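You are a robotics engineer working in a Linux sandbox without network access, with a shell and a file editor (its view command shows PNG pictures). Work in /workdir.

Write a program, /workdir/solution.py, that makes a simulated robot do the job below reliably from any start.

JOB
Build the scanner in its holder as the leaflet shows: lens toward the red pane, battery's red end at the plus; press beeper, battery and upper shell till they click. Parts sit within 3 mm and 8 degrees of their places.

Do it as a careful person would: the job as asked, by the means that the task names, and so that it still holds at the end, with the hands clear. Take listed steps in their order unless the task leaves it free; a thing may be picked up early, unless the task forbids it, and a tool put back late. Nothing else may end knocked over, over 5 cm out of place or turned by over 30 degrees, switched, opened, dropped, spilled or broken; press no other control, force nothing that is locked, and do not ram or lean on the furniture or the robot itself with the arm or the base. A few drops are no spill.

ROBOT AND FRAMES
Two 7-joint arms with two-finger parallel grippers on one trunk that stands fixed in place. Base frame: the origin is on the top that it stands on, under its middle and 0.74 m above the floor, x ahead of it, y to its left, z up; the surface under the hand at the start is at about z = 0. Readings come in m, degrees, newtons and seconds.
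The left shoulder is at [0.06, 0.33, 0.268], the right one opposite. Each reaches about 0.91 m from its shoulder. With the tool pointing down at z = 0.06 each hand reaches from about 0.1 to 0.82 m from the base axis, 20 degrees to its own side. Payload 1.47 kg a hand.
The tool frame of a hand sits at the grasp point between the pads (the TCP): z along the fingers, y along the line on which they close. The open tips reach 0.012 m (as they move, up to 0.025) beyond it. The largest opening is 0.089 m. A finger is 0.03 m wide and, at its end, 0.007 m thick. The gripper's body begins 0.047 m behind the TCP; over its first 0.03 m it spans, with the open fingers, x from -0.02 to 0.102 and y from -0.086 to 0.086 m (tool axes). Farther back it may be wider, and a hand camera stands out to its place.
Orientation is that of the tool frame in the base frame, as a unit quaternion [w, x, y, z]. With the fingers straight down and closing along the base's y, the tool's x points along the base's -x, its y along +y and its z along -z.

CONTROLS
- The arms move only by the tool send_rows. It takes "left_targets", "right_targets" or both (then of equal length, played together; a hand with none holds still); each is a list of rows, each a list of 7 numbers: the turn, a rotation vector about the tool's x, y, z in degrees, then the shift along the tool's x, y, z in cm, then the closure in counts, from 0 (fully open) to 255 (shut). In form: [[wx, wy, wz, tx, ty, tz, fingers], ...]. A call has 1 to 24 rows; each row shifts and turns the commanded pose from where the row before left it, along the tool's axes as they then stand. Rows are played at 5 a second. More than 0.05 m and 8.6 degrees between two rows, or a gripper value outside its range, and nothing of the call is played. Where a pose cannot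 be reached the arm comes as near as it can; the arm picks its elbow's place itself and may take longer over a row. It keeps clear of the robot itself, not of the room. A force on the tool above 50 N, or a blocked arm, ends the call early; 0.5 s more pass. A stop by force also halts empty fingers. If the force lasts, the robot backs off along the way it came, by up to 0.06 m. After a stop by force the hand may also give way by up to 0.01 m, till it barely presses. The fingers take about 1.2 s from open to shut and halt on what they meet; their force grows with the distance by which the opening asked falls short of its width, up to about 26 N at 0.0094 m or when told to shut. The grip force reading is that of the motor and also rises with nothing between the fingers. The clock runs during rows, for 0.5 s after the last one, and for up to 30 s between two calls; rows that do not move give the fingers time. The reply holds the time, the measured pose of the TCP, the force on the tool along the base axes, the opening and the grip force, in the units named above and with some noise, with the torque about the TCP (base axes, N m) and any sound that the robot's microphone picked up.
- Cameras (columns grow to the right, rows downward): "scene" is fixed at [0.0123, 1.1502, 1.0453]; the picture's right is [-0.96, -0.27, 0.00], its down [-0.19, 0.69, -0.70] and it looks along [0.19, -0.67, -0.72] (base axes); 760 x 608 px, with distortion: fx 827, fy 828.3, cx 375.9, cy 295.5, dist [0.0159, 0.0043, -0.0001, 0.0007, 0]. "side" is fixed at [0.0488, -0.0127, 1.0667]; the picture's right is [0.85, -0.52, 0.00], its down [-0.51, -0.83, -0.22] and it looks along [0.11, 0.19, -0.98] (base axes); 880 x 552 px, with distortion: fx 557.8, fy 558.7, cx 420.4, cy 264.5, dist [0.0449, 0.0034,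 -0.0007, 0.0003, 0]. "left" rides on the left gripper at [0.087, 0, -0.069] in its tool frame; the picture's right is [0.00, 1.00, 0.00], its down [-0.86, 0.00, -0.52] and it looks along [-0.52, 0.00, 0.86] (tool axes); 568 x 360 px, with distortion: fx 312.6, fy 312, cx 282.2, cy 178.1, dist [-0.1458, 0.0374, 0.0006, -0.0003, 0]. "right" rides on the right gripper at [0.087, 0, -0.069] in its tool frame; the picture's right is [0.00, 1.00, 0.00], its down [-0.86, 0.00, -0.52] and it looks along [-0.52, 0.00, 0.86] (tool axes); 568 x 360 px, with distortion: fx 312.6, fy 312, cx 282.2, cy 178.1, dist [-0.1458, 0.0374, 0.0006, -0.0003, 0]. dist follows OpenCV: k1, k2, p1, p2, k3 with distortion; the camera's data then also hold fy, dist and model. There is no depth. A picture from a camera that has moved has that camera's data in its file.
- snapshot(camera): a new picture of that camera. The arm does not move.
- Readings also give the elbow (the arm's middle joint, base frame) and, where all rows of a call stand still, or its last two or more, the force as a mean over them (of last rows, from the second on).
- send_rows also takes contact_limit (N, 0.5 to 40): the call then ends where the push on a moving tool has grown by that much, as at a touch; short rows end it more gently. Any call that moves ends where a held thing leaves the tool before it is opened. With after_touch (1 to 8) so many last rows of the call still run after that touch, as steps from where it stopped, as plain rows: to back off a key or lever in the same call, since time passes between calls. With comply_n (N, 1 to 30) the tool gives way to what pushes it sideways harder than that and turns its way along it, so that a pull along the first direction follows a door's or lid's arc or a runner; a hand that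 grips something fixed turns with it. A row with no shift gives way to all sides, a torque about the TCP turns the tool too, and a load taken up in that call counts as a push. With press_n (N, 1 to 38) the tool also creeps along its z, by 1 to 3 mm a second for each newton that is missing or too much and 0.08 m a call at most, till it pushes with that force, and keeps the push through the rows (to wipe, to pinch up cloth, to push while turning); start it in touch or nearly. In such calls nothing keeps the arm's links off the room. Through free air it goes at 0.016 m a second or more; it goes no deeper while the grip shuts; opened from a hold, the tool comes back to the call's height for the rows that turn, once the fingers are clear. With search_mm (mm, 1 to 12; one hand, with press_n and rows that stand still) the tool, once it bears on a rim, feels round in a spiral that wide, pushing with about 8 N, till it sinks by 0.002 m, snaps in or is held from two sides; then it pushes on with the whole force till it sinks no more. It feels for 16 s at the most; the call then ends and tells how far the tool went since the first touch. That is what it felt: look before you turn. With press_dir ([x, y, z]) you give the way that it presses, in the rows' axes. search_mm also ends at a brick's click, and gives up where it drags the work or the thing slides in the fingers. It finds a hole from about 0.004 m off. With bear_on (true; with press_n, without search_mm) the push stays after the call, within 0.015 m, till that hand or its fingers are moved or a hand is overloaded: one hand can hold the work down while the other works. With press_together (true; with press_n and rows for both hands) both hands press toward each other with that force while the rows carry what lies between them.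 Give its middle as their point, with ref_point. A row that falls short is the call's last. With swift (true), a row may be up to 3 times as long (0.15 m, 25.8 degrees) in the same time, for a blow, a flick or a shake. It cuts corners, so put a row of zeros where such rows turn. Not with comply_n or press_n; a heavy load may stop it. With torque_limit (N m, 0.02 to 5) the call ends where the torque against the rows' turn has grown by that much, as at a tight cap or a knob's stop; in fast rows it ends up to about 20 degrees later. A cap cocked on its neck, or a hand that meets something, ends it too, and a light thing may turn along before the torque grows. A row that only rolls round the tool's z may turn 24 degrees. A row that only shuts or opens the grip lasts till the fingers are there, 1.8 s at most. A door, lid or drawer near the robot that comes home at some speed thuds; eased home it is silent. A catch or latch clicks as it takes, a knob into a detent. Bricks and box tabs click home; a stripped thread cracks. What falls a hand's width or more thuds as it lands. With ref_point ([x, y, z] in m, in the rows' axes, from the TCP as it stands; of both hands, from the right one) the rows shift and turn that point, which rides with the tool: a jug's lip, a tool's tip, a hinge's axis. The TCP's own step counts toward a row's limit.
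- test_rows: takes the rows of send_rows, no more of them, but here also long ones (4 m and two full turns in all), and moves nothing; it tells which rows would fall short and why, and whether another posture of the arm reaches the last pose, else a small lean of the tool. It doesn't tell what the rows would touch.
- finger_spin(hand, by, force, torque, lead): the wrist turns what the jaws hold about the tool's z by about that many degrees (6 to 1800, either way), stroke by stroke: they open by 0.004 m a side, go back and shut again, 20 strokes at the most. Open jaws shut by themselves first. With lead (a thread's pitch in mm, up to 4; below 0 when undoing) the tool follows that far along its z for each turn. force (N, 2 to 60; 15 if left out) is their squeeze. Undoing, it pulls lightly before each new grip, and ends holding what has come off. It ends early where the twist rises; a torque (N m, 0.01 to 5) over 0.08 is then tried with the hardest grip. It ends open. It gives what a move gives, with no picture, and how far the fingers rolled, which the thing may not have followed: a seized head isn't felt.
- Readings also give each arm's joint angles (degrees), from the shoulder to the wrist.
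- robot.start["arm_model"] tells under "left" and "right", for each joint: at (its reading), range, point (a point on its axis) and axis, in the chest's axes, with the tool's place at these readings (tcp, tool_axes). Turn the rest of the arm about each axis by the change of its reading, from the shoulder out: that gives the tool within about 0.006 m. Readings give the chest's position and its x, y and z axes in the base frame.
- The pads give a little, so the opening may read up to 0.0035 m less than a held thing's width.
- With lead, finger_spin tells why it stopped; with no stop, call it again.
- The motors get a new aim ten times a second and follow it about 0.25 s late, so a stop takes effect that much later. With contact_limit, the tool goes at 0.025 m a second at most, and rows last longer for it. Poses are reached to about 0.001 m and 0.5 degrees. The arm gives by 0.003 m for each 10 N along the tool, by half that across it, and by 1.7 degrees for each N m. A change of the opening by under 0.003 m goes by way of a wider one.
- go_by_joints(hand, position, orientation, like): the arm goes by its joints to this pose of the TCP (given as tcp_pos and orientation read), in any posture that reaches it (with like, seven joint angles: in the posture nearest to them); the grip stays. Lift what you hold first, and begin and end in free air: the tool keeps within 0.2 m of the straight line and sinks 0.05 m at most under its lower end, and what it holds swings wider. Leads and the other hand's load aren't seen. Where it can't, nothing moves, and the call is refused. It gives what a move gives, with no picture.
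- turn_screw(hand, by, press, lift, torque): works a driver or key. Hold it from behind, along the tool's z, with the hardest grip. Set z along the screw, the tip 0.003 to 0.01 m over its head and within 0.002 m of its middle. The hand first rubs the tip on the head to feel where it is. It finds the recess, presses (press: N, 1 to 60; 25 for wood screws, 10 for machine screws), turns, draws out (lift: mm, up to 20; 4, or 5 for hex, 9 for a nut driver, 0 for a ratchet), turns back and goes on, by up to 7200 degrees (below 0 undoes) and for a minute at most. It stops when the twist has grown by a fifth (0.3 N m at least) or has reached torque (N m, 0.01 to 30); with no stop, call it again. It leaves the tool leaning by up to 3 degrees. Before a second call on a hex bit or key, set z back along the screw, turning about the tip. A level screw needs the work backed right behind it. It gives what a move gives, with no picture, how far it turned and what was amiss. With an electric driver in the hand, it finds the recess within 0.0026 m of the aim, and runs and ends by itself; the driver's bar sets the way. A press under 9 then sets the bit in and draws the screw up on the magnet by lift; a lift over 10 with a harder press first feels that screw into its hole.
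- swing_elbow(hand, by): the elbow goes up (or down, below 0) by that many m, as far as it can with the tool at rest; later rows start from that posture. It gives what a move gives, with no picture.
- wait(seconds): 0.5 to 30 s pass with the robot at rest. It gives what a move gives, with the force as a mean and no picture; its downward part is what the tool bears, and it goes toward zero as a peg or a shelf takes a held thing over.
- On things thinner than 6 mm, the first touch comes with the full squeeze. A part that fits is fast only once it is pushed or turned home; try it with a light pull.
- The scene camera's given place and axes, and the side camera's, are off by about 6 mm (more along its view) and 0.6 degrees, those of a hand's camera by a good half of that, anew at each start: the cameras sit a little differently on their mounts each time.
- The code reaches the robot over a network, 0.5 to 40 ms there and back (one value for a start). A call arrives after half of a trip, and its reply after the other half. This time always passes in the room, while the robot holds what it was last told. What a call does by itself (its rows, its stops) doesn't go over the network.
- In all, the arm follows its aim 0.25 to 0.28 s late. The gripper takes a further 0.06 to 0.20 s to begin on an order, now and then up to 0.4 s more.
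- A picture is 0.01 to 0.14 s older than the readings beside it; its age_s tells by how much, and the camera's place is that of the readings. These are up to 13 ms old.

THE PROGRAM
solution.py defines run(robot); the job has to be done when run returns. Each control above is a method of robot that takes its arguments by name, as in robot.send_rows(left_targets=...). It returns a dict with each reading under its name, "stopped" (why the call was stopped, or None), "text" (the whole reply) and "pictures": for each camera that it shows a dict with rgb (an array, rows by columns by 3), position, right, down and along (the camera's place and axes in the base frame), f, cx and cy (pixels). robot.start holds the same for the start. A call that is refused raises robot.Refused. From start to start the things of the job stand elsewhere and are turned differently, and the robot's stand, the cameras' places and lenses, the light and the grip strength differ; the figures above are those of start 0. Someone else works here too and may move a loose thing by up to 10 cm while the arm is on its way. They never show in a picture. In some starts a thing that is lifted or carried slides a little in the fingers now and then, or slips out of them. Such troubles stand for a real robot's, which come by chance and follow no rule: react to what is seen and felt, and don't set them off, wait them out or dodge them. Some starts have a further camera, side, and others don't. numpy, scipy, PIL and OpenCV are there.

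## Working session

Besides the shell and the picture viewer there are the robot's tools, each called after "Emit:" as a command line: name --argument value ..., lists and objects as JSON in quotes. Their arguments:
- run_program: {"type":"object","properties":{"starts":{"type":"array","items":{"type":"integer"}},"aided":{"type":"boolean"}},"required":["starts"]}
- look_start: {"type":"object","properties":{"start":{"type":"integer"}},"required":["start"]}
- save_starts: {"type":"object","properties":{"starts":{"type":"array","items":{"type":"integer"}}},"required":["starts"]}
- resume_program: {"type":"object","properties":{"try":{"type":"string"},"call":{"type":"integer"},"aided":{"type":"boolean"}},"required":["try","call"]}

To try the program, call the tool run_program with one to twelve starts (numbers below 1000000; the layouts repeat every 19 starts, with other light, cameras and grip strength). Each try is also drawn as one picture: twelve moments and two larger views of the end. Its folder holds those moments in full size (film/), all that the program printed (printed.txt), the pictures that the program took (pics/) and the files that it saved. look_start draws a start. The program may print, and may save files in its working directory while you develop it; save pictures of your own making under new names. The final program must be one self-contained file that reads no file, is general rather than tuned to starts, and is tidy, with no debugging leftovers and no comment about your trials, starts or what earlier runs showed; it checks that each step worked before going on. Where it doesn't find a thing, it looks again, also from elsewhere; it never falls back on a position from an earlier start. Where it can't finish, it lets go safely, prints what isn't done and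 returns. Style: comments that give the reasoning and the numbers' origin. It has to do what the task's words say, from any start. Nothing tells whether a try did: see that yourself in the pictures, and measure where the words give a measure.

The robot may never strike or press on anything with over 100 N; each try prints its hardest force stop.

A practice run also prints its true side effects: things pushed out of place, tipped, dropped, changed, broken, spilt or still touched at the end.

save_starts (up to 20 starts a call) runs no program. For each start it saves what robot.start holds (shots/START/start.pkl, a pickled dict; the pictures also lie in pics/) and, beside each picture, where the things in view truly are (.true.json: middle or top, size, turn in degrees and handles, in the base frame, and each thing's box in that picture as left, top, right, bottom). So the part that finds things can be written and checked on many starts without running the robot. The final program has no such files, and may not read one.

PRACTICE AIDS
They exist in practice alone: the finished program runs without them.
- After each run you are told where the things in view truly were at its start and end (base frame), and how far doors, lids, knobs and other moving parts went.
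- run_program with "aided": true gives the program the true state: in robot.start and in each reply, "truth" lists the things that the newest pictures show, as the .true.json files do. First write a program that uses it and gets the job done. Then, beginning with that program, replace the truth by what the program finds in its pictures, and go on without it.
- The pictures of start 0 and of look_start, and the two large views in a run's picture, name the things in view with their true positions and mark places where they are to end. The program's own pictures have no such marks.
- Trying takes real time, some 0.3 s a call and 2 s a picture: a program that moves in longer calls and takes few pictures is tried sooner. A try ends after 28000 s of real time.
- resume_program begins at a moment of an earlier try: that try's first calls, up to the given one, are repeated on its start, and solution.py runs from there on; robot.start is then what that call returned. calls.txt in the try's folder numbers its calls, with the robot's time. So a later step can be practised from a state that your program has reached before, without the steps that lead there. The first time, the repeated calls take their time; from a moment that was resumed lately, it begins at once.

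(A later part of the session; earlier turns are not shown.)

```bash
cd /workdir/src; cat s4_table.py s4b_fallen.py s7_plan.py
```

```text
# Measured in the pictures: how far the window sill juts out over the mat's far edge, and the aisle
# between the mat and the benches on either side, which bear things up to that height.
SILL, AISLE, NEIGHBOURS = 0.06, 0.2, 0.2
# A sighting's merit is its colour score plus its share of fitting edges. The right thing gets 1.1
# to 1.8, a wrong one mostly less than 1.
SURE, LIKELY = 1.5, 0.9
# The ways a part can lie, by stages: upright, on its four sides, upside down.
RESTS = [[Pose()], [about_x(90), about_x(-90), about_y(90), about_y(-90)], [about_x(180)]]


def standing(shape, pose, level=0.0):
    """The pose moved up or down till the shape stands on that level."""
    return pose.raised(level - pose(shape.corners)[:, 2].min())


class Relief:
    """The heights of things over the table in cells of 1 mm, widened by a margin (mm)."""

    CORNER = np.array([-0.3, -0.9])

    def __init__(self, things, margin):
        heights = np.zeros((1900, 1200), np.float32)
        solids = [pose(solid.corners) for shape, pose in things for solid in shape.solids]
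        for corners in sorted(solids, key=lambda c: c[:, 2].max()):
            cells, half = self.cells(corners), len(corners) // 2
            upright = abs(cells[half:] - cells[:half]).max() <= 1
            cv2.fillPoly(heights, [cells[half:] if upright else cv2.convexHull(cells)], corners[:, 2].max())
        self.heights = cv2.dilate(heights, cv2.getStructuringElement(cv2.MORPH_ELLIPSE, (2 * margin + 1,) * 2))

    def cells(self, points):
        return np.clip(np.round((points[..., :2] - self.CORNER) / MM), 0, (1199, 1899)).astype(np.int32)

    def room(self, points):
        """How far each point is, sideways, from the nearest thing."""
        cells = self.cells(points)
        return cv2.distanceTransform(np.uint8(self.heights == 0), cv2.DIST_L2, 5)[cells[..., 1], cells[..., 0]] * MM

    def gap(self, points):
        """How far each point is above what lies under it."""
        cells = self.cells(points)
        return points[..., 2] - self.heights[cells[..., 1], cells[..., 0]]


class Table:
    """Where things are, as far as the pictures have shown."""

    def __init__(self):
        self.places = {}
        self.lost = {}  # for each part that has no place, the spot near which it was last
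        self.mat = np.array([(-0.1, -0.6), (0.67, 0.6)])  # two opposite corners; a careful guess till it is seen

    def lose(self, part, spot):
        self.places.pop(part, None)
        self.lost[part] = np.array(spot)

    def foot_first(self, part, pose):
        """A plain plate looks the same upside down. One that has toppled has its foot nearer to where it was lost."""
        if part not in (PANE, LENS):
            return pose
        spot = self.lost.get(part, pose.t)
        return min(pose, part.turned(pose, about_x(180).R),
                   key=lambda guess: np.linalg.norm((guess.t - spot)[:2]) + 3 * guess.t[2])

    def others(self, but=None, near=None):
        return [(shape, pose) for shape, pose in self.places.items() if shape is not but
                and (near is None or np.linalg.norm(pose(shape.corners) - near, axis=1).min() < 0.1)]

    def floor(self, spot):
        """The height of what a loose thing at this spot stands on."""
        for shape, top in ((HOLDER, PLATE_TOP), (RACK, RACK_TOP)):
            if shape in self.places and inside(self.places[shape].inv()([(*spot[:2], 0)]), shape.prisms[0].v)[0]:
                return top * MM
        return 0.0

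    def inset(self, points):
        """How far points lie inside the mat's edges."""
        return np.minimum(points[..., :2] - self.mat[0], self.mat[1] - points[..., :2]).min(-1)

    def distance(self, points):
        """How far points are from the leaflet, the window sill and the things on other benches."""
        if LEAFLET not in self.places:
            # Until it is found, it may stand anywhere in the far half of the table.
            gap = np.maximum(0.38 - points[..., 0], points[..., 2] - LEAFLET_HEIGHT * MM)
        else:
            x, y, z = np.moveaxis(self.places[LEAFLET].inv()(points), -1, 0)
            slope = np.radians(LEAFLET_SLOPE)
            across = np.maximum(z * np.cos(slope) - y * np.sin(slope), z - LEAFLET_HEIGHT * MM)
            beside = abs(x) - LEAFLET_WIDTH * MM / 2
            gap = np.where((across > 0) & (beside > 0), np.hypot(across, beside), np.maximum(across, beside))
        benches = np.maximum(self.inset(points * (0, 1, 0) + (0.3, 0, 0)) + AISLE, points[..., 2] - NEIGHBOURS)
        return np.min([gap, benches, self.mat[1, 0] - SILL - points[..., 0]], 0)

    def explains(self, view, points, but):
        """Which of the points show a known thing in this view, give or take 4 mm."""
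        rays = (points[:, None] + np.c_[circle(0, 0, 4 * MM, 4), np.zeros(4)]).reshape(-1, 3) - view.pose.t
        met = np.zeros(len(rays), bool)
        for shape, pose in self.others(but) if len(rays) else ():
            met |= shape.paint(pose.inv()(view.pose.t), rays @ pose.R)[0]
        return met.reshape(-1, 4).any(1)

    def sight(self, finder, views):
        """The best (merit, pose) of a thing that stands on the mat, apart from where known things are."""
        shape, spots = finder.shape, []
        for view in views:
            points, peaks = finder.spots(view, self.mat.T.ravel())
            new = ~self.explains(view, points, shape) & (self.inset(points) > 0.03)
            spots += [(peak, view, point[:2]) for point, peak in zip(points[new], peaks[new])]
        best = 0.0, None
        for _, view, spot in sorted(spots, key=lambda found: -found[0])[:25]:
            score, share, pose = finder.examine(view, spot, 0.0, ())
            middle = pose(shape.corners.mean(0))[None]
            if score + share > best[0] and self.inset(pose.t) > 0.03 and not self.explains(view, middle, shape)[0]:
                best = max(best, (score + self.agreement(shape, pose, views), pose), key=lambda found: found[0])
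            if best[0] > SURE:
                break
        return best

    def sight_mat(self, views):
        """Note how far the mat reaches. Its edges run along the base's axes."""
        points = box_points([(-0.3, -1, 0), (0.9, 1, 0)], (241, 401, 1)).reshape(401, 241, 3)
        patches = ndimage.label(ndimage.binary_opening(np.any([view.is_mat(points) for view in views], 0), None, 4))[0]
        points = points[patches == np.bincount(patches[patches > 0], minlength=1).argmax()]
        self.mat = np.percentile(points[:, :2], (0.3, 99.7), axis=0)

    def sight_leaflet(self, views):
        """(edge share, pose) of the leaflet, which faces the robot from the far half of the table.

        No one picture need show all of it, so all such places are rated over all views: by the paper
        15 mm inside its lower and side edges, less that 15 mm outside them.
        """
        probes = [[(x, inset, 0) for x in range(-190, 191, 38)]
                  + [(side * (LEAFLET_WIDTH / 2 - inset), y, 0) for side in (1, -1) for y in range(30, 300, 50)]
                  for inset in (15, -15)]
        probes = about_x(LEAFLET_SLOPE)(np.array(probes) * MM)
        places = box_points([(0.36, -0.35, -130), (0.64, 0.55, -50)], (20, 37, 17))
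        points = np.einsum("nij,skj->snki", spin(UP, places[:, 2]), probes) + places[:, None] * (1, 1, 0)
        score = 0
        for view in views:
            inner, outer = (view.likeness(["paper"], side)["paper"] for side in points)
            score = score + ((inner - outer) * view.shows(points).all(0)).sum(1)
        x, y, yaw = places[np.argmax(score)]
        pose = refine(LEAFLET, Pose.flat(x, y, 0, yaw), views, FLAT, (16, 12, 8, 5))[0]
        return self.agreement(LEAFLET, pose, views), pose

    def agreement(self, shape, pose, views):
        """The share of a thing's edges that fit, over all views that should show it. A look-alike at
        another depth fails in the other views, and so does a thing of which little shows at all."""
        others, count, fitting = self.others(shape, pose.t), 0, 0.0
        for view in views:
            shown = len(shape.visible(pose, view, others))
            seen, share = refine(shape, pose, [view], FLAT, (6, 4, 2, 1.5), others)
            count, fitting = count + shown, fitting + shown * share * (seen.gap(pose)[0] < 0.02)
        return fitting / max(count, 0.25 * len(shape.points))

    def track(self, shape, expected, view):
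        """(edge share, pose) of a thing seen from close by, at or near its expected pose.

        Edges alone keep hold of things that mirror or are partly out of view; the colours catch a
        thing that is shifted or faces another way.
        """
        finder, others = Finder(shape, Pose(expected.R)), self.others(shape, expected.t)
        pose, share = refine(shape, expected, [view], FLAT, (6, 4, 2.5, 1.5), others)
        *spot, level = pose.t - spin(UP, (pose * finder.rest.inv()).yaw) @ finder.rest.t
        score = Finder.rate(shape, pose, view)
        score2, share2, pose2 = finder.examine(view, np.array(spot), level, others)
        note(f"      track {score:.2f}/{share:.2f} {sp(pose)} | {score2:.2f}/{share2:.2f} {sp(pose2)}")
        # Colours cannot place a thing to a few mm, so they only count between poses that differ by more.
        differs = np.greater(pose.gap(pose2), (8 * MM, 30)).any()
        better = share2 + differs * (score2 - score) > share + 0.03 and share2 > share - 0.1
        return (share2, pose2) if better else (share, pose)


CHANCE = 0.3  # the share of edges that fit in a wrong pose
QUARTER_TURNS = Rotation.create_group("O").as_matrix()  # the 24 turns of a cube


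class Volume:
    """How much some views say, for each cell of a box of space, that a lost part is there (0 to 1).

    The views must know what is plain in them. Only a spot that has the part's colours in all views
    that show it gets near 1; the inside of the table and of known things gets 0.
    """

    def __init__(self, table, part, colours, views, low, high, pitch):
        self.low, self.pitch = np.array(low), pitch
        points = np.stack(np.meshgrid(*map(np.arange, low, high, [pitch] * 3), indexing="ij"), -1)
        cells, points = points.shape[:3], np.float32(points).reshape(len(points), -1, 3)
        relief = Relief(table.others(part), margin=0)
        total, count = np.log(UNSEEN), 1
        for view in views:
            ray = (view.pose.t - points) / (view.pose.t - points)[..., 2:]
            seen = view.shows(points) & (table.inset(points - ray * points[..., 2:]) > 0.02)
            for rise in (4, 8, 12, 17, 23):
                seen &= relief.gap(points + ray * rise * MM) > 0
            like = np.max(list(view.likeness(colours, points).values()), 0)
            total, count = total + seen * np.log(like + 0.05), count + seen
        self.values = np.float32(np.exp(total / count) * (relief.gap(points) > -1.5 * MM)).reshape(cells)
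        self.seen = (count > 1).reshape(cells)
        self.borne = (relief.gap(points) < 0.03).reshape(cells)  # no part lies with its middle higher up

    def blurred(self, by):
        return ndimage.gaussian_filter(self.values, by / self.pitch, mode="constant")

    def peaks(self, breadth):
        """The spots, clearest first, at which a thing so broad stands out."""
        self.values *= self.seen
        peak = self.blurred(0.25 * breadth) - self.blurred(0.7 * breadth)
        found = (peak >= ndimage.maximum_filter(peak, int(2 * breadth / self.pitch))) & (peak > 0.03) & self.borne
        note("      peaks", np.sort(peak[found])[::-1][:6])
        return self.low + self.pitch * np.argwhere(found)[np.argsort(-peak[found])]

    def climb(self, part, R, t, random):
        """Jiggle many poses (R, middle t) of the part, keeping each change that brings more of its
        edges into the filled cells. Returns them with their scores."""
        size = np.linalg.norm(part.size)
        chosen = random.permutation(len(part.points))[:120]
        edges = (part.points - 0.6 * self.pitch * (part.n1 + part.n2) - part.middle)[chosen]
        for blur, turn, shift in ((0.06, 14, 0.08), (0.03, 6, 0.04), (0.015, 3, 0.015)):
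            values, score = self.blurred(blur * size), np.zeros(len(R))
            for step in range(50):
                reach = random.random((2, len(R), 1)) * (step > 0)
                R2 = Rotation.from_rotvec(random.normal(size=t.shape) * turn * reach[0], degrees=True).as_matrix() @ R
                t2 = t + random.normal(size=t.shape) * shift * size * reach[1]
                cells = np.round((R2 @ edges.T + (t2 - self.low)[..., None]) / self.pitch).astype(int)
                new = values.take(np.ravel_multi_index(cells.swapaxes(0, 1), values.shape, "clip")).mean(1)
                better = new > score
                R[better], t[better], score[better] = R2[better], t2[better], new[better]
        return R, t, score


def leads(table, part, views):
    """Spots anywhere on the table at which a lost part may lie."""
    breadth = np.sqrt(np.sort(part.size)[:2].prod())
    pitch = max(3.5 * MM, breadth / 6)
    colours = ["gold"] if part is CONTACT else part.colours  # too much else has the grey of its body
    volume = Volume(table, part, colours, views, (*table.mat[0], -pitch), (*table.mat[1] - (SILL, 0), 0.065), pitch)
    return volume.peaks(max(breadth, 0.012))


def locate(table, part, views, spot, random):
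    """(merit, pose) of a part that lies anyhow near a spot, from views of several sides."""
    size, others = np.linalg.norm(part.size), table.others(part, spot)
    reach = 0.7 * size + 0.01
    volume = Volume(table, part, part.colours, views, np.maximum(spot - reach, (-1, -1, -0.006)),
                    np.minimum(spot + reach, (1, 1, 0.085)), max(size / 45, 0.8 * MM))
    R = np.array([spin(UP, yaw) @ rest.R for stage in RESTS for rest in stage for yaw in range(0, 360, 15)])
    R = np.vstack([R, Rotation.random(150, random).as_matrix()])
    R, t, score = volume.climb(part, R, np.tile(spot, (len(R), 1)), random)
    # Outlines do not tell a boxy part's faces apart, so the best few are tried with all faces swapped.
    best = np.argsort(-score)[:12:4]
    more = (R[best, None] @ QUARTER_TURNS).reshape(-1, 3, 3), t[best].repeat(len(QUARTER_TURNS), 0)
    R, t, score = map(np.concatenate, zip((R, t, score), volume.climb(part, *more, random)))
    guesses = []
    for i in np.argsort(-score)[:np.sum(score > 0.85 * score.max())]:
        pose = part.unrolled(Pose(R[i], t[i] - R[i] @ part.middle))
        if len(guesses) < 36 and not any(part.is_near(pose, guess, 0.15 * size, 20) for guess in guesses):
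            guesses.append(pose)

    def shown(pose):
        return sum(len(part.visible(pose, view, others)) for view in views)

    def rate(pose, loose=(3, 3, 3, 8, 8, 8), far=()):
        """Of two poses that fit equally well, the one that accounts for more edges is right."""
        pose, share = refine(part, pose, views, loose, (*far, 5, 3, 2, 1.5), others)
        share = CHANCE + (share - CHANCE) * shown(pose) / usual
        looks = [Finder.rate(part, pose, view) + 0.5 * view.marks(part, pose, others) for view in views]
        return share + np.mean(looks), pose

    usual = max(np.median([shown(pose) for pose in guesses]), len(part.points) / 2)
    fits = sorted(map(rate, guesses), key=lambda fit: -fit[0])
    # Rows of like edges, as on a shell's walls, can hold a fit some mm off. So look farther for
    # edges from the best fits, and shake them.
    for step in range(12):
        pose = part.turned(fits[step % 3 % len(fits)][1], spin(unit(random.normal(size=3)), 6.0 * (step > 2)))
        pose = pose.shifted(random.normal(size=3) * 0.02 * size * (step > 2))
        fits.append(rate(pose, (10, 10, 10, 10, 10, 10), (140 * size, 90 * size, 50 * size)))
        fits.sort(key=lambda fit: -fit[0])
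    note("\n".join(f"      fit {len(guesses)} {score.max():.2f} {fit[0]:.2f} {sp(fit[1])}" for fit in fits[:2]))
    merit, pose = fits[0][0], part.unrolled(fits[0][1])
    # What lies flat on something flat is known more exactly from that than from the pictures.
    middle = pose(part.middle)
    rest = max((rest for stage in RESTS for rest in stage), key=lambda rest: rest.R[2] @ pose.R[2])
    flat = Pose.flat(0, 0, 0, (pose * rest.inv()).yaw) * rest
    flat = standing(part, flat.shifted(middle - flat(part.middle)), table.floor(middle))
    if part.is_near(pose, flat, 3 * MM, 10):
        rating, flat = rate(flat, FLAT)
        note(f"      flat {rating:.2f} {sp(flat)}")
        if rating > merit - 0.2 or part.is_near(pose, flat, 3 * MM, 3):
            return merit, flat
    return merit, pose


# -------------------------------------------------------------------------------------------------
# Choosing how to take a part

class Grip:
    """A way to hold a part: the tool's pose in the part's frame, the width between the pads, and
    the way up in which it can be set down."""

    def __init__(self, part, tool, width, rest=Pose()):
        self.part, self.tool, self.width, self.rest = part, tool, width, rest
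        self.seen = None  # the held part's pose in the tool frame as the camera sees it, while that is known


# One arm's way to a part: its pose, how much wider than it the fingers open, the posture above it.
Reach = namedtuple("Reach", "cost arm grip pose spare q")
SPARES = (16 * MM, 10 * MM, 5 * MM)
WIDEST = 67 * MM  # that is taken between the pads: the battery by its ends
# With the fingertips on the table, the box opposite the camera touches it a little past the largest
# lean and the camera past the smallest. The two differ by 90 degrees, just enough to stand a part up.
LEANS = (0, 15, -15, 30, -25, 42, -35, 55)
TIP_GAP = 1.0 * MM  # that the fingertips keep from what lies under them, unless the part is too flat


def seating_grips(part, lean):
    """The grips with which a part goes into its seat. Leaning fingers go less deep, to keep their
    lower corner off the shell's rim, but the pads still have to take 4 mm of the part."""
    grips = []
    for heading, angle in itertools.product((0, 180), {lean, -lean}):
        tips = part.grip * hand_pose(UP * lean * 0.2 * MM, heading, angle)
        x, y, z = tips.inv()(part.points).T
        if z[(abs(x) < 15 * MM) & (abs(abs(y) - part.width / 2) < 0.8 * MM)].min() < -4 * MM:
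            grips.append(Grip(part, tips * Pose(t=(0, 0, -tip_reach(part.width))), part.width))
    return grips


def tipped(rest, axes):
    """The way up nearest to a rest in which a hand with these axes, in the part's frame, can let go."""
    x, _, z = (rest.R @ axes)[2]
    lean = np.degrees(np.arctan2(x, -z))
    return rest * Pose(spin(axes[:, 1], np.clip(lean, min(LEANS), max(LEANS)) - lean))


class Planner:
    """Plans how one part gets from where it lies to its goal."""

    def __init__(self, cell, part, goal):
        self.arms, self.table, self.part, self.goal = cell.arms, cell.table, part, goal
        self.relief = Relief(self.table.others(part), margin=1)
        # Near an arm's own column the elbow cannot fold far enough unless the hand leans a little.
        self.seats = [seat._replace(cost=seat.cost + lean / 8) for lean in (0, 12) for grip in seating_grips(part, lean)
                      for arm in self.arms if goal for seat in self.reach(arm, grip, goal, 4 * MM)]

    @staticmethod
    def reach(arm, grip, pose, spare):
        hand = pose * grip.tool
        cost, q = arm.plan([above(hand)] + [backed_off(hand, h) for h in (*BENDS[::-1], 0)], grip.width + spare)
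        return [] if q is None else [Reach(cost, arm, grip, pose, spare, q)]

    def is_free(self, hand, widths):
        """Whether the hand gets to this pose, with these openings, without touching other things."""
        return all(hand_gap(self.relief, backed_off(hand, height), width) > -0.3 * MM
                   for height in ((0, 0.018, BENDS[1]) if hand.tilt < 175 else (0,)) for width in widths)

    def picks(self, arms, grip, pose):
        """The ways to come down on the part with this grip, with the fingers clear of its neighbours."""
        for spare in SPARES:
            if self.is_free(pose * grip.tool, (grip.width, grip.width + spare)):
                return [pick for arm in arms for pick in self.reach(arm, grip, pose, spare)]
        return []

    def direct(self, pose):
        """The best (pick, seat) with one arm and one grip, or None."""
        ways = [(pick, seat) for seat in self.seats if pose.tilt < 0.5 for twin in self.part.twins(pose)
                for pick in self.picks([seat.arm], seat.grip, twin)]
        # Changing arms costs time, and a narrow opening leaves less room for error.
        return min(ways, default=None,
                   key=lambda way: way[0].cost + way[1].cost + 0.3 * way[0].arm.is_parked() - 100 * way[0].spare)

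    def pinches(self, pose, axes, rest):
        """(merit, grip) of the best grips with these tool axes: a central one, and one set off to
        each side. The merit is the length of the part's edges on a pad, in mm, less some penalties."""
        part, release = self.part, tipped(rest, axes)
        # A part rights itself from half the angle at which it would tip over. A flat one cannot
        # overshoot, and does so from nearly all of it.
        tipping = np.degrees(np.arctan2(*(part.size @ abs(np.c_[np.cross(rest.R[2], axes[:, 1]), rest.R[2]]))))
        if release.gap(rest)[1] > (tipping / 2 if tipping < 65 else tipping - 8):
            return []
        stride = len(part.points) // 400 + 1
        points, centre = part.points[::stride] @ axes, part.grip.t @ axes
        spots = grid(centre[0] + np.arange(-30, 31, 1.2) * MM, points[:, 2].min() + np.arange(1, 30, 0.6) * MM)
        x, z = spots.reshape(-1, 2, 1).transpose(1, 0, 2)
        # The hand may be a millimetre or so off: the pads may then meet more, or hold less.
        spanned = (abs(points[:, 0] - x) < 17 * MM) & (points[:, 2] < z + 1.5 * MM)
        held = (abs(points[:, 0] - x) < 14.5 * MM) & (points[:, 2] < z - MM)
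        low, high = (side * np.where(spanned, side * points[:, 1], 1).min(1, keepdims=True) for side in (1, -1))
        touch = 1.2 * stride * np.minimum((held & (points[:, 1] < low + 0.6 * MM)).sum(1),
                                          (held & (points[:, 1] > high - 0.6 * MM)).sum(1))
        x, z, low, high, touch = (a[(touch > 3) & (high - low < WIDEST)[:, 0]] for a in (x, z, low, high, touch))

        def pads(spare):
            px, py, pz = box_points(np.array([(-15.5, 0, -16), (15.5, 7.5 + spare / 2 / MM, 0)]) * MM, (11, 4, 3)).T
            return np.hstack([np.dstack([x + px, y, z + pz]) for y in (high + py, low - py)]) @ axes.T

        # Where the fingers meet the table first, the part has to fall the rest of the way.
        fall = np.maximum(-standing(part, release)(pads(0))[..., 2].min(1), 0) / MM
        gaps = np.array([self.relief.gap(pose(pads(spare))).min(1) for spare in SPARES])
        merit = np.where(gaps > -0.2 * MM, np.minimum(gaps / TIP_GAP, 1) + 500 * np.c_[[*SPARES]], -np.inf).max(0)
        merit += np.where(fall < 6, np.minimum(touch, 25) - 15 * (fall + release.gap(rest)[1]) / tipping, -np.inf)
        found = []
        for aside in (0, 9 * MM, -9 * MM) if np.isfinite(merit).any() else ():
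            i = np.argmax(merit - (1500 if aside else 200) * abs(x[:, 0] - centre[0] - aside))
            width = high[i, 0] - low[i, 0]
            tcp = axes @ (x[i, 0], low[i, 0] + width / 2, z[i, 0] - tip_reach(width))
            if all(np.linalg.norm(tcp - grip.tool.t) > 4 * MM for _, grip in found):
                found.append((merit[i] - 400 * abs(aside), Grip(part, Pose(axes, tcp), width, rest)))
        return found

    def handles(self, pose, stage):
        """The picks, best first, after which the part can be set down in a rest of that stage."""
        found = []
        for y in np.vstack([pose.R.T, -pose.R.T]):
            if abs(y[2]) > 0.65:
                continue
            z = unit(y * y[2] - UP)
            for lean in LEANS:
                axes = pose.R.T @ np.c_[np.cross(y, z), y, z] @ spin([0, 1, 0], lean)
                for merit, grip in (way for rest in RESTS[stage] if abs(rest.R[2] @ axes[:, 1]) < 0.1
                                    for way in self.pinches(pose, axes, rest)):
                    picks = self.picks(self.arms, grip, pose)
                    found += [(pick.cost + abs(lean) / 25 - merit / 5, pick) for pick in picks]
        return [pick for _, pick in sorted(found, key=lambda way: way[0])]

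    def free_spots(self, near):
        """Spots on the mat with room round them for the part and the fingers, nearest first."""
        spots = box_points([(0.2, -0.45, 0), (0.47, 0.57, 0)], (10, 35, 1))
        radius = np.linalg.norm(self.part.corners[:, :2], axis=1).max()
        room = np.minimum(self.table.distance(spots), self.table.inset(spots)) - 0.05
        room = np.minimum(room, self.relief.room(spots)) - radius
        spots, room = spots[room > 0.02], room[room > 0.02]
        cost = np.linalg.norm(spots - near, axis=1) + 3 * np.maximum(0.05 - room, 0)
        chosen = []
        for spot in spots[np.argsort(cost)]:
            if all(np.linalg.norm(spot - other) > 0.055 for other in chosen):
                chosen.append(spot)
        return chosen[:8]

    def puts(self, arm, grip, near):
        """Ways to set the gripped part down on free spots. Their poses are those in which it comes to
        rest, and their grips tell where the hand is against those when it lets go."""
        part, spare = self.part, SPARES[0]
        hand = standing(part, tipped(grip.rest, grip.tool.R)) * grip.tool
        hand = hand.raised(max(-lowest_tip(hand, grip.width), 0))
        rest = standing(part, grip.rest)
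        grip = Grip(part, rest.inv() * hand, grip.width)
        for spot in self.free_spots(near):
            poses = [Pose.flat(*spot, yaw) * rest for yaw in range(0, 360, 30)]
            found = [put for pose in poses if self.is_free(pose * grip.tool, [grip.width + spare])
                     for put in self.reach(arm, grip, pose, spare)]
            yield from sorted(found, key=lambda put: put.cost)[:6]

    def relay(self, pose):
        """A (pick, put) that leaves the part as near to upright as can be, and handy for the next
        step. None if there is none."""
        for stage in range(len(RESTS)):
            for pick in self.handles(pose, stage)[:12]:
                for put in self.puts(pick.arm, pick.grip, (pose.t + 2 * self.goal.t) / 3):
                    if put.cost < 3 and self.is_handy(put.pose, stage):
                        return pick, put
        return None

    def is_handy(self, pose, stage):
        """Whether the part can be seated from there, or be brought a stage on, with reach to spare."""
        picks = self.handles(pose, stage - 1) if stage else self.direct(pose) or ()
        return any(pick.cost < 1 + stage / 2 for pick in picks[:1])
```

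```bash
cd /workdir/src; cat s2_things.py; cat t35.py; cat drops.py; cat devhooks.py
```

```text
# -------------------------------------------------------------------------------------------------
# The things. Sizes are in mm, measured in the hand cameras' pictures. Each thing's frame lies under
# the middle of its bounding box; the holder shares the frame of the shell that it takes.

class Part(Shape):
    """A part of the scanner.

    seat: its place in the lower shell's frame. grip: where the middle between the fingertips goes,
    with the fingers closing along its y. width: what they meet there (mm). period: the turn that
    leaves the part looking the same. axis: 1 or 2 if it is round about its y or z. cues: the marks
    that tell its faces apart, each as the face's normal and two spots on it with their colours.
    in_rack: where the rack keeps it. press: where to press it (mm) if it has to click. guided: the
    height over its seat (mm) under which a push leads it in rather than tilting it in the fingers.
    low: the height under which it is in, given that the hold is known to a millimetre or so.
    """

    def __init__(self, name, prisms, seat, grip, width, period=360, axis=None, cues=(), in_rack=None,
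                 press=(), guided=9, low=2.5):
        super().__init__(prisms)
        self.name, self.seat, self.grip, self.width = name, seat, grip, width * MM
        self.period, self.axis, self.in_rack, self.press = period, axis, in_rack, np.array(press) * MM
        self.cues, self.guided, self.low = cues, guided * MM, low * MM
        self.middle, self.size = (self.corners.min(0) + self.corners.max(0)) / 2, np.ptp(self.corners, axis=0)

    def turned(self, pose, R):
        """The pose after a turn about the part's middle, given in its own axes."""
        return pose * Pose(R, self.middle - R @ self.middle)

    def twins(self, pose):
        """All poses in which the part looks as it does in this one."""
        return [pose * at(0, 0, 0, turn) for turn in range(0, 360, self.period)]

    def is_near(self, pose, other, distance, angle):
        """Whether two poses differ by less than that, as far as one could tell."""
        if self.axis is None:
            turn = min(twin.gap(other)[1] for twin in self.twins(pose))
        else:
            turn = np.degrees(np.arccos(np.clip(pose.R[:, self.axis] @ other.R[:, self.axis], -1, 1)))
        return turn < angle and np.linalg.norm(pose(self.middle) - other(self.middle)) < distance

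    def unrolled(self, pose):
        """The same pose, with a round part rolled so that one of its cross axes is level."""
        if self.axis is None or abs(pose.R[2, self.axis]) > 0.999:
            return pose
        axis, top = np.roll(np.eye(3), -self.axis, 0)[:2]
        return self.turned(pose, spin(axis, angle_about(axis, top, pose.R[2])))


def block(x0, x1, y0, y1, z0, z1, colour, edges="tbu", place=Pose()):
    return Prism(rect(x0, x1, y0, y1), z0, z1, colour, edges, place)


def mark(outline, z, colour, place=Pose(), edges="t"):
    return Prism(outline, z, z, colour, edges, place)


def pocket(x0, x1, y0, y1, z0, z1, place=Pose()):
    """The four thin walls of a pocket in the shell; only their crests show."""
    walls = [(x0, x0 + 1, y0, y1), (x1 - 1, x1, y0, y1), (x0, x1, y0, y0 + 1), (x0, x1, y1 - 1, y1)]
    return [block(*wall, z0, z1, "shell", "t", place) for wall in walls]


OUTLINE = [(-38.3, 87.5), (-42.5, 85.1), (-52.2, 48.4), (-49.1, 43.2), (-7.7, 32.8), (2.0, 26.2), (2.0, -68.4),
           (-2.8, -75.8), (-2.8, -83.3), (1.2, -87.4), (39.2, -87.4), (43.2, -83.1), (43.2, -75.6), (38.0, -68.1),
           (38.0, 16.8), (47.2, 31.0), (51.8, 47.8), (50.8, 58.3), (42.3, 66.9)]
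BEVELLED = [(-37.6, 85.6), (-41.1, 83.9), (-50.4, 48.6), (-48.0, 44.6), (-7.1, 34.3), (3.6, 27.0), (3.6, -68.8),
            (-1.2, -76.2), (-1.2, -82.6), (1.9, -85.9), (38.4, -85.9), (41.6, -82.5), (41.6, -76.0),
            (36.4, -68.5), (36.4, 17.3), (45.7, 31.6), (50.2, 48.0), (49.3, 57.6), (41.5, 65.4)]
LOWER_WALLS = [
    [(-50.3, 54.7), (-52, 48.3), (-48.9, 43.2), (-7.5, 32.7), (2.1, 26.3), (2.1, 21.2), (4.3, 21.2), (4.3, 27.5),
     (-6.7, 34.9), (-47.1, 45.1), (-49.4, 48.9), (-48, 54.1)],
    [(2.2, 4), (2.1, -68.3), (-2.8, -75.9), (-2.8, -83.3), (1.3, -87.5), (10.5, -87.5), (10.5, -85), (2, -85),
     (-0.5, -82.4), (-0.5, -76.6), (4.4, -69), (4.5, 4)],
    [(29.7, -87.4), (39.2, -87.4), (43.1, -83.2), (43.1, -75.8), (37.9, -68.2), (37.9, 16.7), (47.3, 31.3),
     (51.8, 47.6), (50.8, 58.2), (42.6, 66.5), (24, 71.2), (23.4, 69), (41.3, 64.5), (48.6, 57.2), (49.5, 47.4),
     (45.3, 32.4), (35.6, 17.2), (35.6, -69), (40.6, -76.4), (40.6, -82.1), (38.1, -84.9), (29.7, -84.9)],
    [(15.4, 74.2), (-37.6, 87.6), (-42.2, 84.9), (-43.8, 78.8), (-41.5, 78.2), (-40.2, 83.4), (-37.4, 85),
     (14.8, 71.8)]]
HEAD = at(0, 0, 0, -15)  # the scanner's head is bent against its handle
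PLATE_TOP, RACK_TOP = 12.0, 8.0  # of the holder and the rack
FLOOR, RIM = 4.8, 16.6  # of the lower shell

LOWER = Part(
    "lower shell",
    [Prism(OUTLINE, 2.3, FLOOR, "shell", "b"), Prism(BEVELLED, 0, 2.3, "shell", ""),
     mark(rect(12, 28, -16.5, -5.5), FLOOR + 0.1, "plus")]
    + pocket(-52.1, -25.4, 38.4, 66.1, FLOOR, 12.8, HEAD) + pocket(12.7, 27.4, 2.7, 22.4, FLOOR, 11.7)
    + [Prism(wall, FLOOR, RIM, "shell", "t") for wall in LOWER_WALLS]
    # The board's posts, the battery's clips and contacts, then the five tongues that guide the upper shell.
    + [Prism(circle(x, y, radius, 8), FLOOR, top, "shell", "")
       for x, y in ((-4.3, 49.2), (38, 48)) for radius, top in ((3.7, 8.7), (1.2, 13))]
    + [block(x - 1.5, x + 1.5, y - 4, y + 4, FLOOR, 19, "shell", "") for x in (9, 31) for y in (-20, -53)]
    + [block(15, 25, y - 0.6, y + 0.6, FLOOR, 20.5, None, "t") for y in (-3.2, -71.5)]
    + [block(-40.5, -31.5, y - 1, y + 1, FLOOR, 22, "shell", "", HEAD) for y in (34, 70)]
    + [block(31.5, 33.5, 44.5, 54, FLOOR, 22, "shell", "", HEAD)]
    + [block(x - 1, x + 1, -66, -57, FLOOR, 22, "shell", "") for x in (6.5, 33.5)],
    seat=Pose(), grip=at(20, -25, 5, 90), width=36, guided=8)

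# The seated parts stand 9 to 11 mm over the shell's rim, so the fingertips take their top 8 mm.
# Grips are set off sideways where the 30 mm wide fingers would land on a neighbour, and the three
# plates are held by their ends because no finger fits in beside their faces.
# The engine's lens sits in its black front, which looks along -x and so toward the pane.
ENGINE = Part(
    "scan engine",
    [block(-10.3, 10.3, -10.75, 10.75, 0, 22, "metal"), mark(rect(-10.3, -3.3, -9.5, 9.5), 22.1, "black"),
     mark(rect(2.5, 22, -9.5, 9.5), 10.4, "black", about_y(-90), ""),
     mark(circle(14.3, 0, 5.3, 16), 10.8, "glass", about_y(-90))],
    seat=HEAD * at(-38.78, 52.27, FLOOR), grip=at(0, 0, 14, 90), width=20.6,
    cues=[(UP, ("black", (-6.8, 0, 22)), ("metal", (1, 0, 22))),
          ((-1, 0, 0), ("glass", (-10.8, 0, 14.3)), ("black", (-10.4, 0, 5.8)))])
PANE = Part(
    "red pane", [block(-14.9, 14.9, -1.9, 1.9, 0, 23, "ruby")],
    seat=HEAD * at(-57.5, 52.27, FLOOR, 90), grip=at(0, 4, 15, 90), width=30, period=180,
    in_rack=at(-24.6, -45, RACK_TOP))
LENS = Part(
    "lamp lens", [block(-6.9, 6.9, -1.9, 1.9, 0, 23, "lime")],
    seat=HEAD * at(0.15, 70.1, FLOOR), grip=at(0, 0, 15, 90), width=14, period=180, in_rack=at(-24.6, 0, RACK_TOP))
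BOARD = Part(
    "circuit board",
    [block(-25.6, 25.6, -12.6, 12.6, 0, 1.6, "green", "t")]
    + [mark(circle(x, y, 2.4), 1.7, None) for x, y in ((-20.7, -6.0), (20.45, 3.9))]
    + [mark(rect(*chip), 2.4, None)
       for chip in ((-23.6, -18.5, 1.4, 8.7), (18.9, 23.1, -9.7, -4.4), (1.8, 9, 7.8, 11.1))]
    + [Prism(circle(9, -2, 8), 1.6, 6, None, "t"), mark(circle(9, -2, 6.3), 6.1, "green"),
       block(-15.5, -1.8, -7.7, 7.7, 1.6, 17, "metal", "tu")],
    seat=HEAD * at(3.78, 52.3, 8.8), grip=at(-8.65, -3, 10, 90), width=13.7, guided=5)
BEEPER = Part(
    "beeper", [Prism(circle(0, 0, 5.45), 0, 16, "black"), mark(circle(0, 0, 1.9, 12), 16.1, "gold")],
    seat=BOARD.seat * at(9, -2, 1.6), grip=at(7, -0.4, 10.5, -3), width=11, period=30, axis=2,
    cues=[(UP, ("gold", (0, 0, 16)), ("black", (3.8, 0, 16)))], press=[(7, 0, 16)])
SWITCH = Part(
    "trigger switch",
    [block(-4.5, 4.5, -7, 7, 0, 21, "white")]
    + [mark(rect(12.3, 16.1, -1.9, 1.9), 4.6, "plus", at(0, 0, 0, turn) * about_y(-90)) for turn in (0, 180)],
    seat=at(20, 12.56, FLOOR), grip=at(0, 3, 14, 90), width=9, period=180,
    cues=[((side, 0, 0), ("plus", (4.5 * side, 0, 14.2)), ("white", (4.5 * side, 0, 18.5))) for side in (1, -1)])
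TRIGGER = Part(
    "trigger",
    [Prism([(8.4, -10.8), (8.4, 10.8), (4.5, 10.8), (4.5, 7.3), (-4.4, 7.3), (-5.6, 1.1), (-8.7, -6.1), (-8.3, -7.3),
            (4.5, -7.3), (4.5, -10.8)], 0, 22, "orange")],
    seat=at(0.45, 12.56, FLOOR), grip=at(-2, 0, 14), width=21.6)
# The battery's red end and the shell's plus both lie toward +y.
BATTERY = Part(
    "battery",
    [Prism(circle(0, 0, 9), y0, y1, colour, place=at(0, 0, 9) * about_x(-90))
     for y0, y1, colour in ((-32.5, 20, "blue"), (20, 32.5, "red"))],
    seat=at(20.04, -37.2, 7.6), grip=at(0, 0, 6, 90), width=18, axis=1, in_rack=at(30.7, 0, RACK_TOP),
    cues=[(n, ("red", np.add((0, 26, 9), 9 * n)), ("blue", np.add((0, -26, 9), 9 * n)))
          for n in apply(spin([0, 1, 0], np.arange(0.0, 360, 90)), UP)],
    press=[(0, 0, 18)], guided=8, low=5.5)  # the fingers land on the shell's rim 4 mm before the battery is down
CONTACT = Part(
    "contact plate",
    [block(-11.9, 11.9, -1.9, 1.9, 0, 23, "tin")]
    + [block(x, x + 5.2, -2, 2, 4.3, 23.1, "gold", "bu") for x in (-7.6, 2.4)],
    seat=at(20.08, -82.2, FLOOR), grip=at(0, -4, 15, 90), width=24, period=180, in_rack=at(-24.6, 45, RACK_TOP),
    cues=[((0, side, 0), ("gold", (5, 2 * side, 20.8)), ("tin", (0, 2 * side, 20.8))) for side in (1, -1)])
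UPPER = Part(
    "upper shell",
    [Prism(OUTLINE, 0, 15.5, "shell", "tb"), Prism(BEVELLED, 15.5, 17, "shell", ""),
     mark(rect(-22, 22, -9, 9), 17.1, "label", at(0.4, 54.2, 0, -15))]
    + [mark(rect(9.2, 31.3, -10.9 - 8 * k, -7.9 - 8 * k), 17.1, "shell") for k in range(7)],
    seat=at(0, 0, 16.7), grip=at(20, -13, 5, 90), width=36,
    press=[(18, 15, 17), (-25, 60, 17), (28, 48, 17), (20, -62, 17)], guided=8, low=3)

# In the leaflet's order.
PARTS = [LOWER, ENGINE, PANE, LENS, BOARD, BEEPER, SWITCH, TRIGGER, BATTERY, CONTACT, UPPER]

HOLDER = Shape(
    [block(-71.6, 71.5, -102.8, 106.2, 0, PLATE_TOP, "steel", ""), mark(OUTLINE, PLATE_TOP + 0.01, "yellow")]
    + [Prism(circle(x, y, 5, 8), PLATE_TOP, PLATE_TOP + 11, None, "")
       for x, y in ((-47, 85), (-13.5, 87), (-28, 34.5), (54, 37.5), (-2.5, -61), (44, -61), (6.5, -91), (34.7, -91))])
RACK = Shape(
    [block(-55, 55, -70, 70, 0, RACK_TOP, "wood", "t")]
    + [block(x, x + 4, -28, 28, RACK_TOP, 13, "wood", "t") for x in (16.9, 40.6)]
    + [block(-24.6 + side * half - 3, -24.6 + side * half + 3, y - 4.5, y + 4.5, RACK_TOP, 16, "wood", "")
       for y, half in ((-45, 14.9), (0, 6.9), (45, 11.9)) for side in (1, -1)])
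# The empty rack looks nearly the same from both ends; with its parts it does not.
FULL_RACK = Shape(RACK.prisms + [prism for part in (BATTERY, PANE, LENS) for prism in part.placed(part.in_rack)])

# The leaflet is a leaning sheet on a flat foot; its frame lies under the middle of its lower edge.
LEAFLET_WIDTH, LEAFLET_HEIGHT, LEAFLET_SLOPE = 420.0, 265.0, 60.0
LEAFLET = Shape([mark(rect(-210, 210, 0, 306), -0.1, None, about_x(LEAFLET_SLOPE)),
                 mark(rect(-210, 210, 0, 193), 0, None, edges="")], spacing=5)
from lib import *
import lib
lib.note=lambda *a:None
class R:
    Refused=KeyError
    def __init__(s,n): s.start=pickle.load(open(f'/workdir/shots/{n}/start.pkl','rb'))
v=load('038_start51','*','222')[0];d=v.d
job=Job(R(51%19))
for a in job.arms: a.rest=a.plan([hand_pose((0.26,0.53*a.side,0.25),45*a.side)])[1]
job.places.update({KEYS[n]:Pose(*p) for n,p in d['places'].items()});job.table.mat=d['mat'];job.done|={LOWER,ENGINE}
job.places[PANE]=standing(PANE,Pose.flat(.4354,-.0046,0,87.9)*about_x(-90))
print(job.places[PANE](PANE.middle),{getattr(k,'name',''):np.round(p.t*1000) for k,p in job.places.items()})
pl=Planner(job.cell,PANE,job.goal(PANE));t=time.time();print(pl.relay(job.places[PANE]),time.time()-t)
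r=job.way_to_clear(PANE);print(r and (r[0].grip.part.name,sp(r[1].pose)),time.time()-t)
if r:
    job.places[r[0].grip.part]=r[1].pose
    pl=Planner(job.cell,PANE,job.goal(PANE));r=pl.relay(job.places[PANE]);print(r and (r[0].cost,sp(r[0].pose*r[0].grip.tool),sp(r[1].pose)),time.time()-t)

# ---- forced drops: PLAN maps a piece of a part's name to the places ('h'older, 'r'ack, 'p'ath) ----
PLAN = globals().get('PLAN', {})
_seat, _dropped = Job.seat, Counter()
def seat_with_drop(self, seat):
    arm, part = seat.arm, seat.grip.part
    todo = PLAN.get(part.name, '')[_dropped[part]:]
    if todo:
        _dropped[part] += 1
        rng = np.random.default_rng(int(abs(FIRST[0]['left_wrist_force'][0] * 1000 + arm.pose.t.sum() * 1e6)))
        arm.rise()
        share = {'p': rng.uniform(0, 1), 'h': rng.uniform(0.85, 1), 'r': 0}[todo[0]]
        p, R = arm.kin.forward(arm.q + share * (seat.q - arm.q))
        if todo[0] == 'r': p = self.places[RACK]((*rng.uniform(-0.04, 0.04, 2), 0))
        if todo[0] == 'h': p = p + rng.normal(size=3) * 0.01
        lean = rng.uniform(0, 8 if part in (LOWER, UPPER) else 15)
        pose = Pose(spin(unit(np.r_[rng.normal(size=2), 0]), lean) @ R, np.r_[p[:2], TRAVEL_HEIGHT])
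        try: arm.travel(pose)
        except Blocked: pass
        note(f"   FORCED DROP {todo[0]} share {share:.2f} lean {lean:.0f} at {arm.pose.t * 1000}")
        load, arm.load = arm.load, None
        arm.set_fingers(np.interp(arm.width / MM + 8, OPENINGS, COUNTS)); arm.set_fingers(SHUT)
        arm.load = load
        arm.call('wait', seconds=0.5)
    return _seat(self, seat)
Job.seat = seat_with_drop


# ---- development hooks ----
import pickle, time, os
np.set_printoptions(suppress=True, precision=2, linewidth=200)
REPEATS = 3
TRUTH, N, CUR = {}, [0, 0], ["start"]
NAMES = {LOWER: 'lower scanner shell', ENGINE: 'scan engine', PANE: 'red scanner pane', LENS: 'green lamp lens', BOARD: 'green circuit board', BEEPER: 'black beeper', SWITCH: 'white trigger switch', TRIGGER: 'orange trigger', BATTERY: 'blue battery', CONTACT: 'charging contact plate', UPPER: 'upper scanner shell', RACK: 'small parts rack', FULL_RACK: 'small parts rack'}
KEYS = dict({p.name: p for p in PARTS}, holder=HOLDER, rack=RACK, leaflet=LEAFLET)
LOG = [None]
def note(*a):
    if LOG[0]: print(*a, file=LOG[0], flush=True)
    else: print(*a)
def sp(p): return "none" if p is None else f"{p.t*1000} yaw {p.yaw:.1f} tilt {p.tilt:.1f}"
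def sm(m): return f"mount {m.fix.t*1000} {Rotation.from_matrix(m.fix.R).as_rotvec(degrees=True)}"
def middle_of(shape): return (shape.corners.min(0) + shape.corners.max(0)) / 2
def versus(shape, pose):
    t = TRUTH.get(NAMES.get(shape))
    if t is None or pose is None: return ""
    per = getattr(shape, 'period', 360)
    return f"<err {(pose(middle_of(shape)) - t['centre'])*1000} yaw {(pose.yaw - t['yaw'] + per/2) % per - per/2:.1f} tilt {t['tilt']}>"
def true_slip(arm):
    t = TRUTH.get(NAMES[arm.load.part])
    if t is None: return ""
    return f"{(arm.pose.inv()(t['centre']) - arm.load.tool.inv()(middle_of(arm.load.part)))*1000} tilt {t['tilt']}"
def install():
    LOG[0] = open('log.txt', 'w'); _print = __import__('builtins').print
    def both(*a, **k):
        if 'file' not in k: _print(*a, file=LOG[0], flush=True)
        _print(*a, **k)
    globals()['print'] = both
    _call, _look, _build_in = Cell.call, Arm.look, Job.build_in
    def call(self, control, **k):
        r = _call(self, control, **k); N[0] += 1
        for t in r.get('truth', []) or []: TRUTH[t['name']] = t
        ex = [l for l in r['text'].split('\n') if not l.startswith(('left', 'right', 'clock', 'chest')) and control in ('send_rows', 'wait') and 'stopped in' not in l and 'stops so far' not in l] + [l for l in r['text'].split('\n') if 'heard' in l and control == 'go_by_joints']
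        if (r['stopped'] and 'as much as was asked' not in r['stopped']) or ex: note('      call', N[0], control, (r['stopped'] or '')[:110], ex)
        return r
    def look(self):
        v = _look(self); N[1] += 1
        pickle.dump(dict(pictures={self.name: self.cell.reading['pictures'][self.name]}, reading={k: x for k, x in self.cell.reading.items() if k not in ('pictures', 'truth', 'arm_model')}, truth=dict(TRUTH), fix=(self.mount.fix.R, self.mount.fix.t), free=np.packbits(v.free), places=places_of(self.cell), mat=self.cell.table.mat, load=self.load and (self.load.part.name, self.load.tool.R, self.load.tool.t), caller=__import__('sys')._getframe(1).f_code.co_name), open(f'{CUR[0].replace(" ", "")}_{N[1]:03d}.pkl', 'wb'))
        note(f"      pic {N[1]} call {N[0]}")
        return v
    def build_in(self, part):
        CUR[0] = part.name; note('=====', part.name, 'call', N[0], 'clock', self.cell.reading['clock'], 'cpu', round(time.process_time()))
        pickle.dump(dict(places=places_of(self.cell), fix=[(a.mount.fix.R, a.mount.fix.t) for a in self.arms], rest=[a.rest for a in self.arms], closure=[a.closure for a in self.arms], truth=TRUTH, first=FIRST[0], mat=self.table.mat, hv=(self.holder_views[0].name, [{k: x for k, x in v.__dict__.items() if k in ('rgb', 'focal', 'centre', 'dist', 'free', 'posture')} | dict(given=(v.given.R, v.given.t), hand=(v.hand.R, v.hand.t)) for v in self.holder_views[1]]), done=[p.name for p in self.done], N=N), open(f'state{N[0]}.pk', 'wb'))
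        return _build_in(self, part)
    Cell.call, Arm.look, Job.build_in = call, look, build_in
def places_of(cell): return {n: (cell.table.places[s].R, cell.table.places[s].t) for n, s in KEYS.items() if s in cell.table.places}
FIRST, RESUME, STOP, _run = [None], None, None, run
def restore(robot, path):
    S = pickle.load(open(path, 'rb')); FIRST[0] = robot.start = S['first']; job = Job(robot); N[:] = S['N']; TRUTH.update(S['truth'])
    job.cell.call('wait', seconds=0.5); job.places.update({KEYS[n]: Pose(*p) for n, p in S['places'].items()}); job.done |= {KEYS[n] for n in S['done']}; job.clicked |= job.done; job.table.mat = S.get('mat', job.table.mat); job.racked = {p for p in job.racked if p not in job.done and p in job.places}
    for a, f, r, c in zip(job.arms, S['fix'], S['rest'], S['closure']): a.mount.fix = Pose(*f); a.rest = r; a.closure = c
    if 'hv' in S:
        arm = next(a for a in job.arms if a.name == S['hv'][0]); views = []
        for d in S['hv'][1]:
            v = View(job.cell.reading['pictures'][arm.name] if arm.name in job.cell.reading['pictures'] else S['first']['pictures'][arm.name], arm.mount); v.__dict__.update(d); v.given, v.hand = Pose(*d['given']), Pose(*d['hand']); v.image = cv2.GaussianBlur(v.rgb.astype(np.float32), (0, 0), 0.6); views.append(v)
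        job.holder_views = arm, views
    return job
def run(robot):
    install()
    if RESUME:
        job = restore(robot, RESUME)
        for _ in range(20):
            if job.missing and PARTS.index(job.missing[0]) < (STOP or 11): job.build_in(job.missing[0])
        return job.withdraw()
    FIRST[0] = {k: v for k, v in robot.start.items() if k != 'pictures'}; FIRST[0]['pictures'] = {k: robot.start['pictures'][k] for k in ('left', 'right')}
    for t in robot.start.get('truth', []): TRUTH[t['name']] = t
    _run(robot)
    print('END clock', 'cpu', round(time.process_time()))
```

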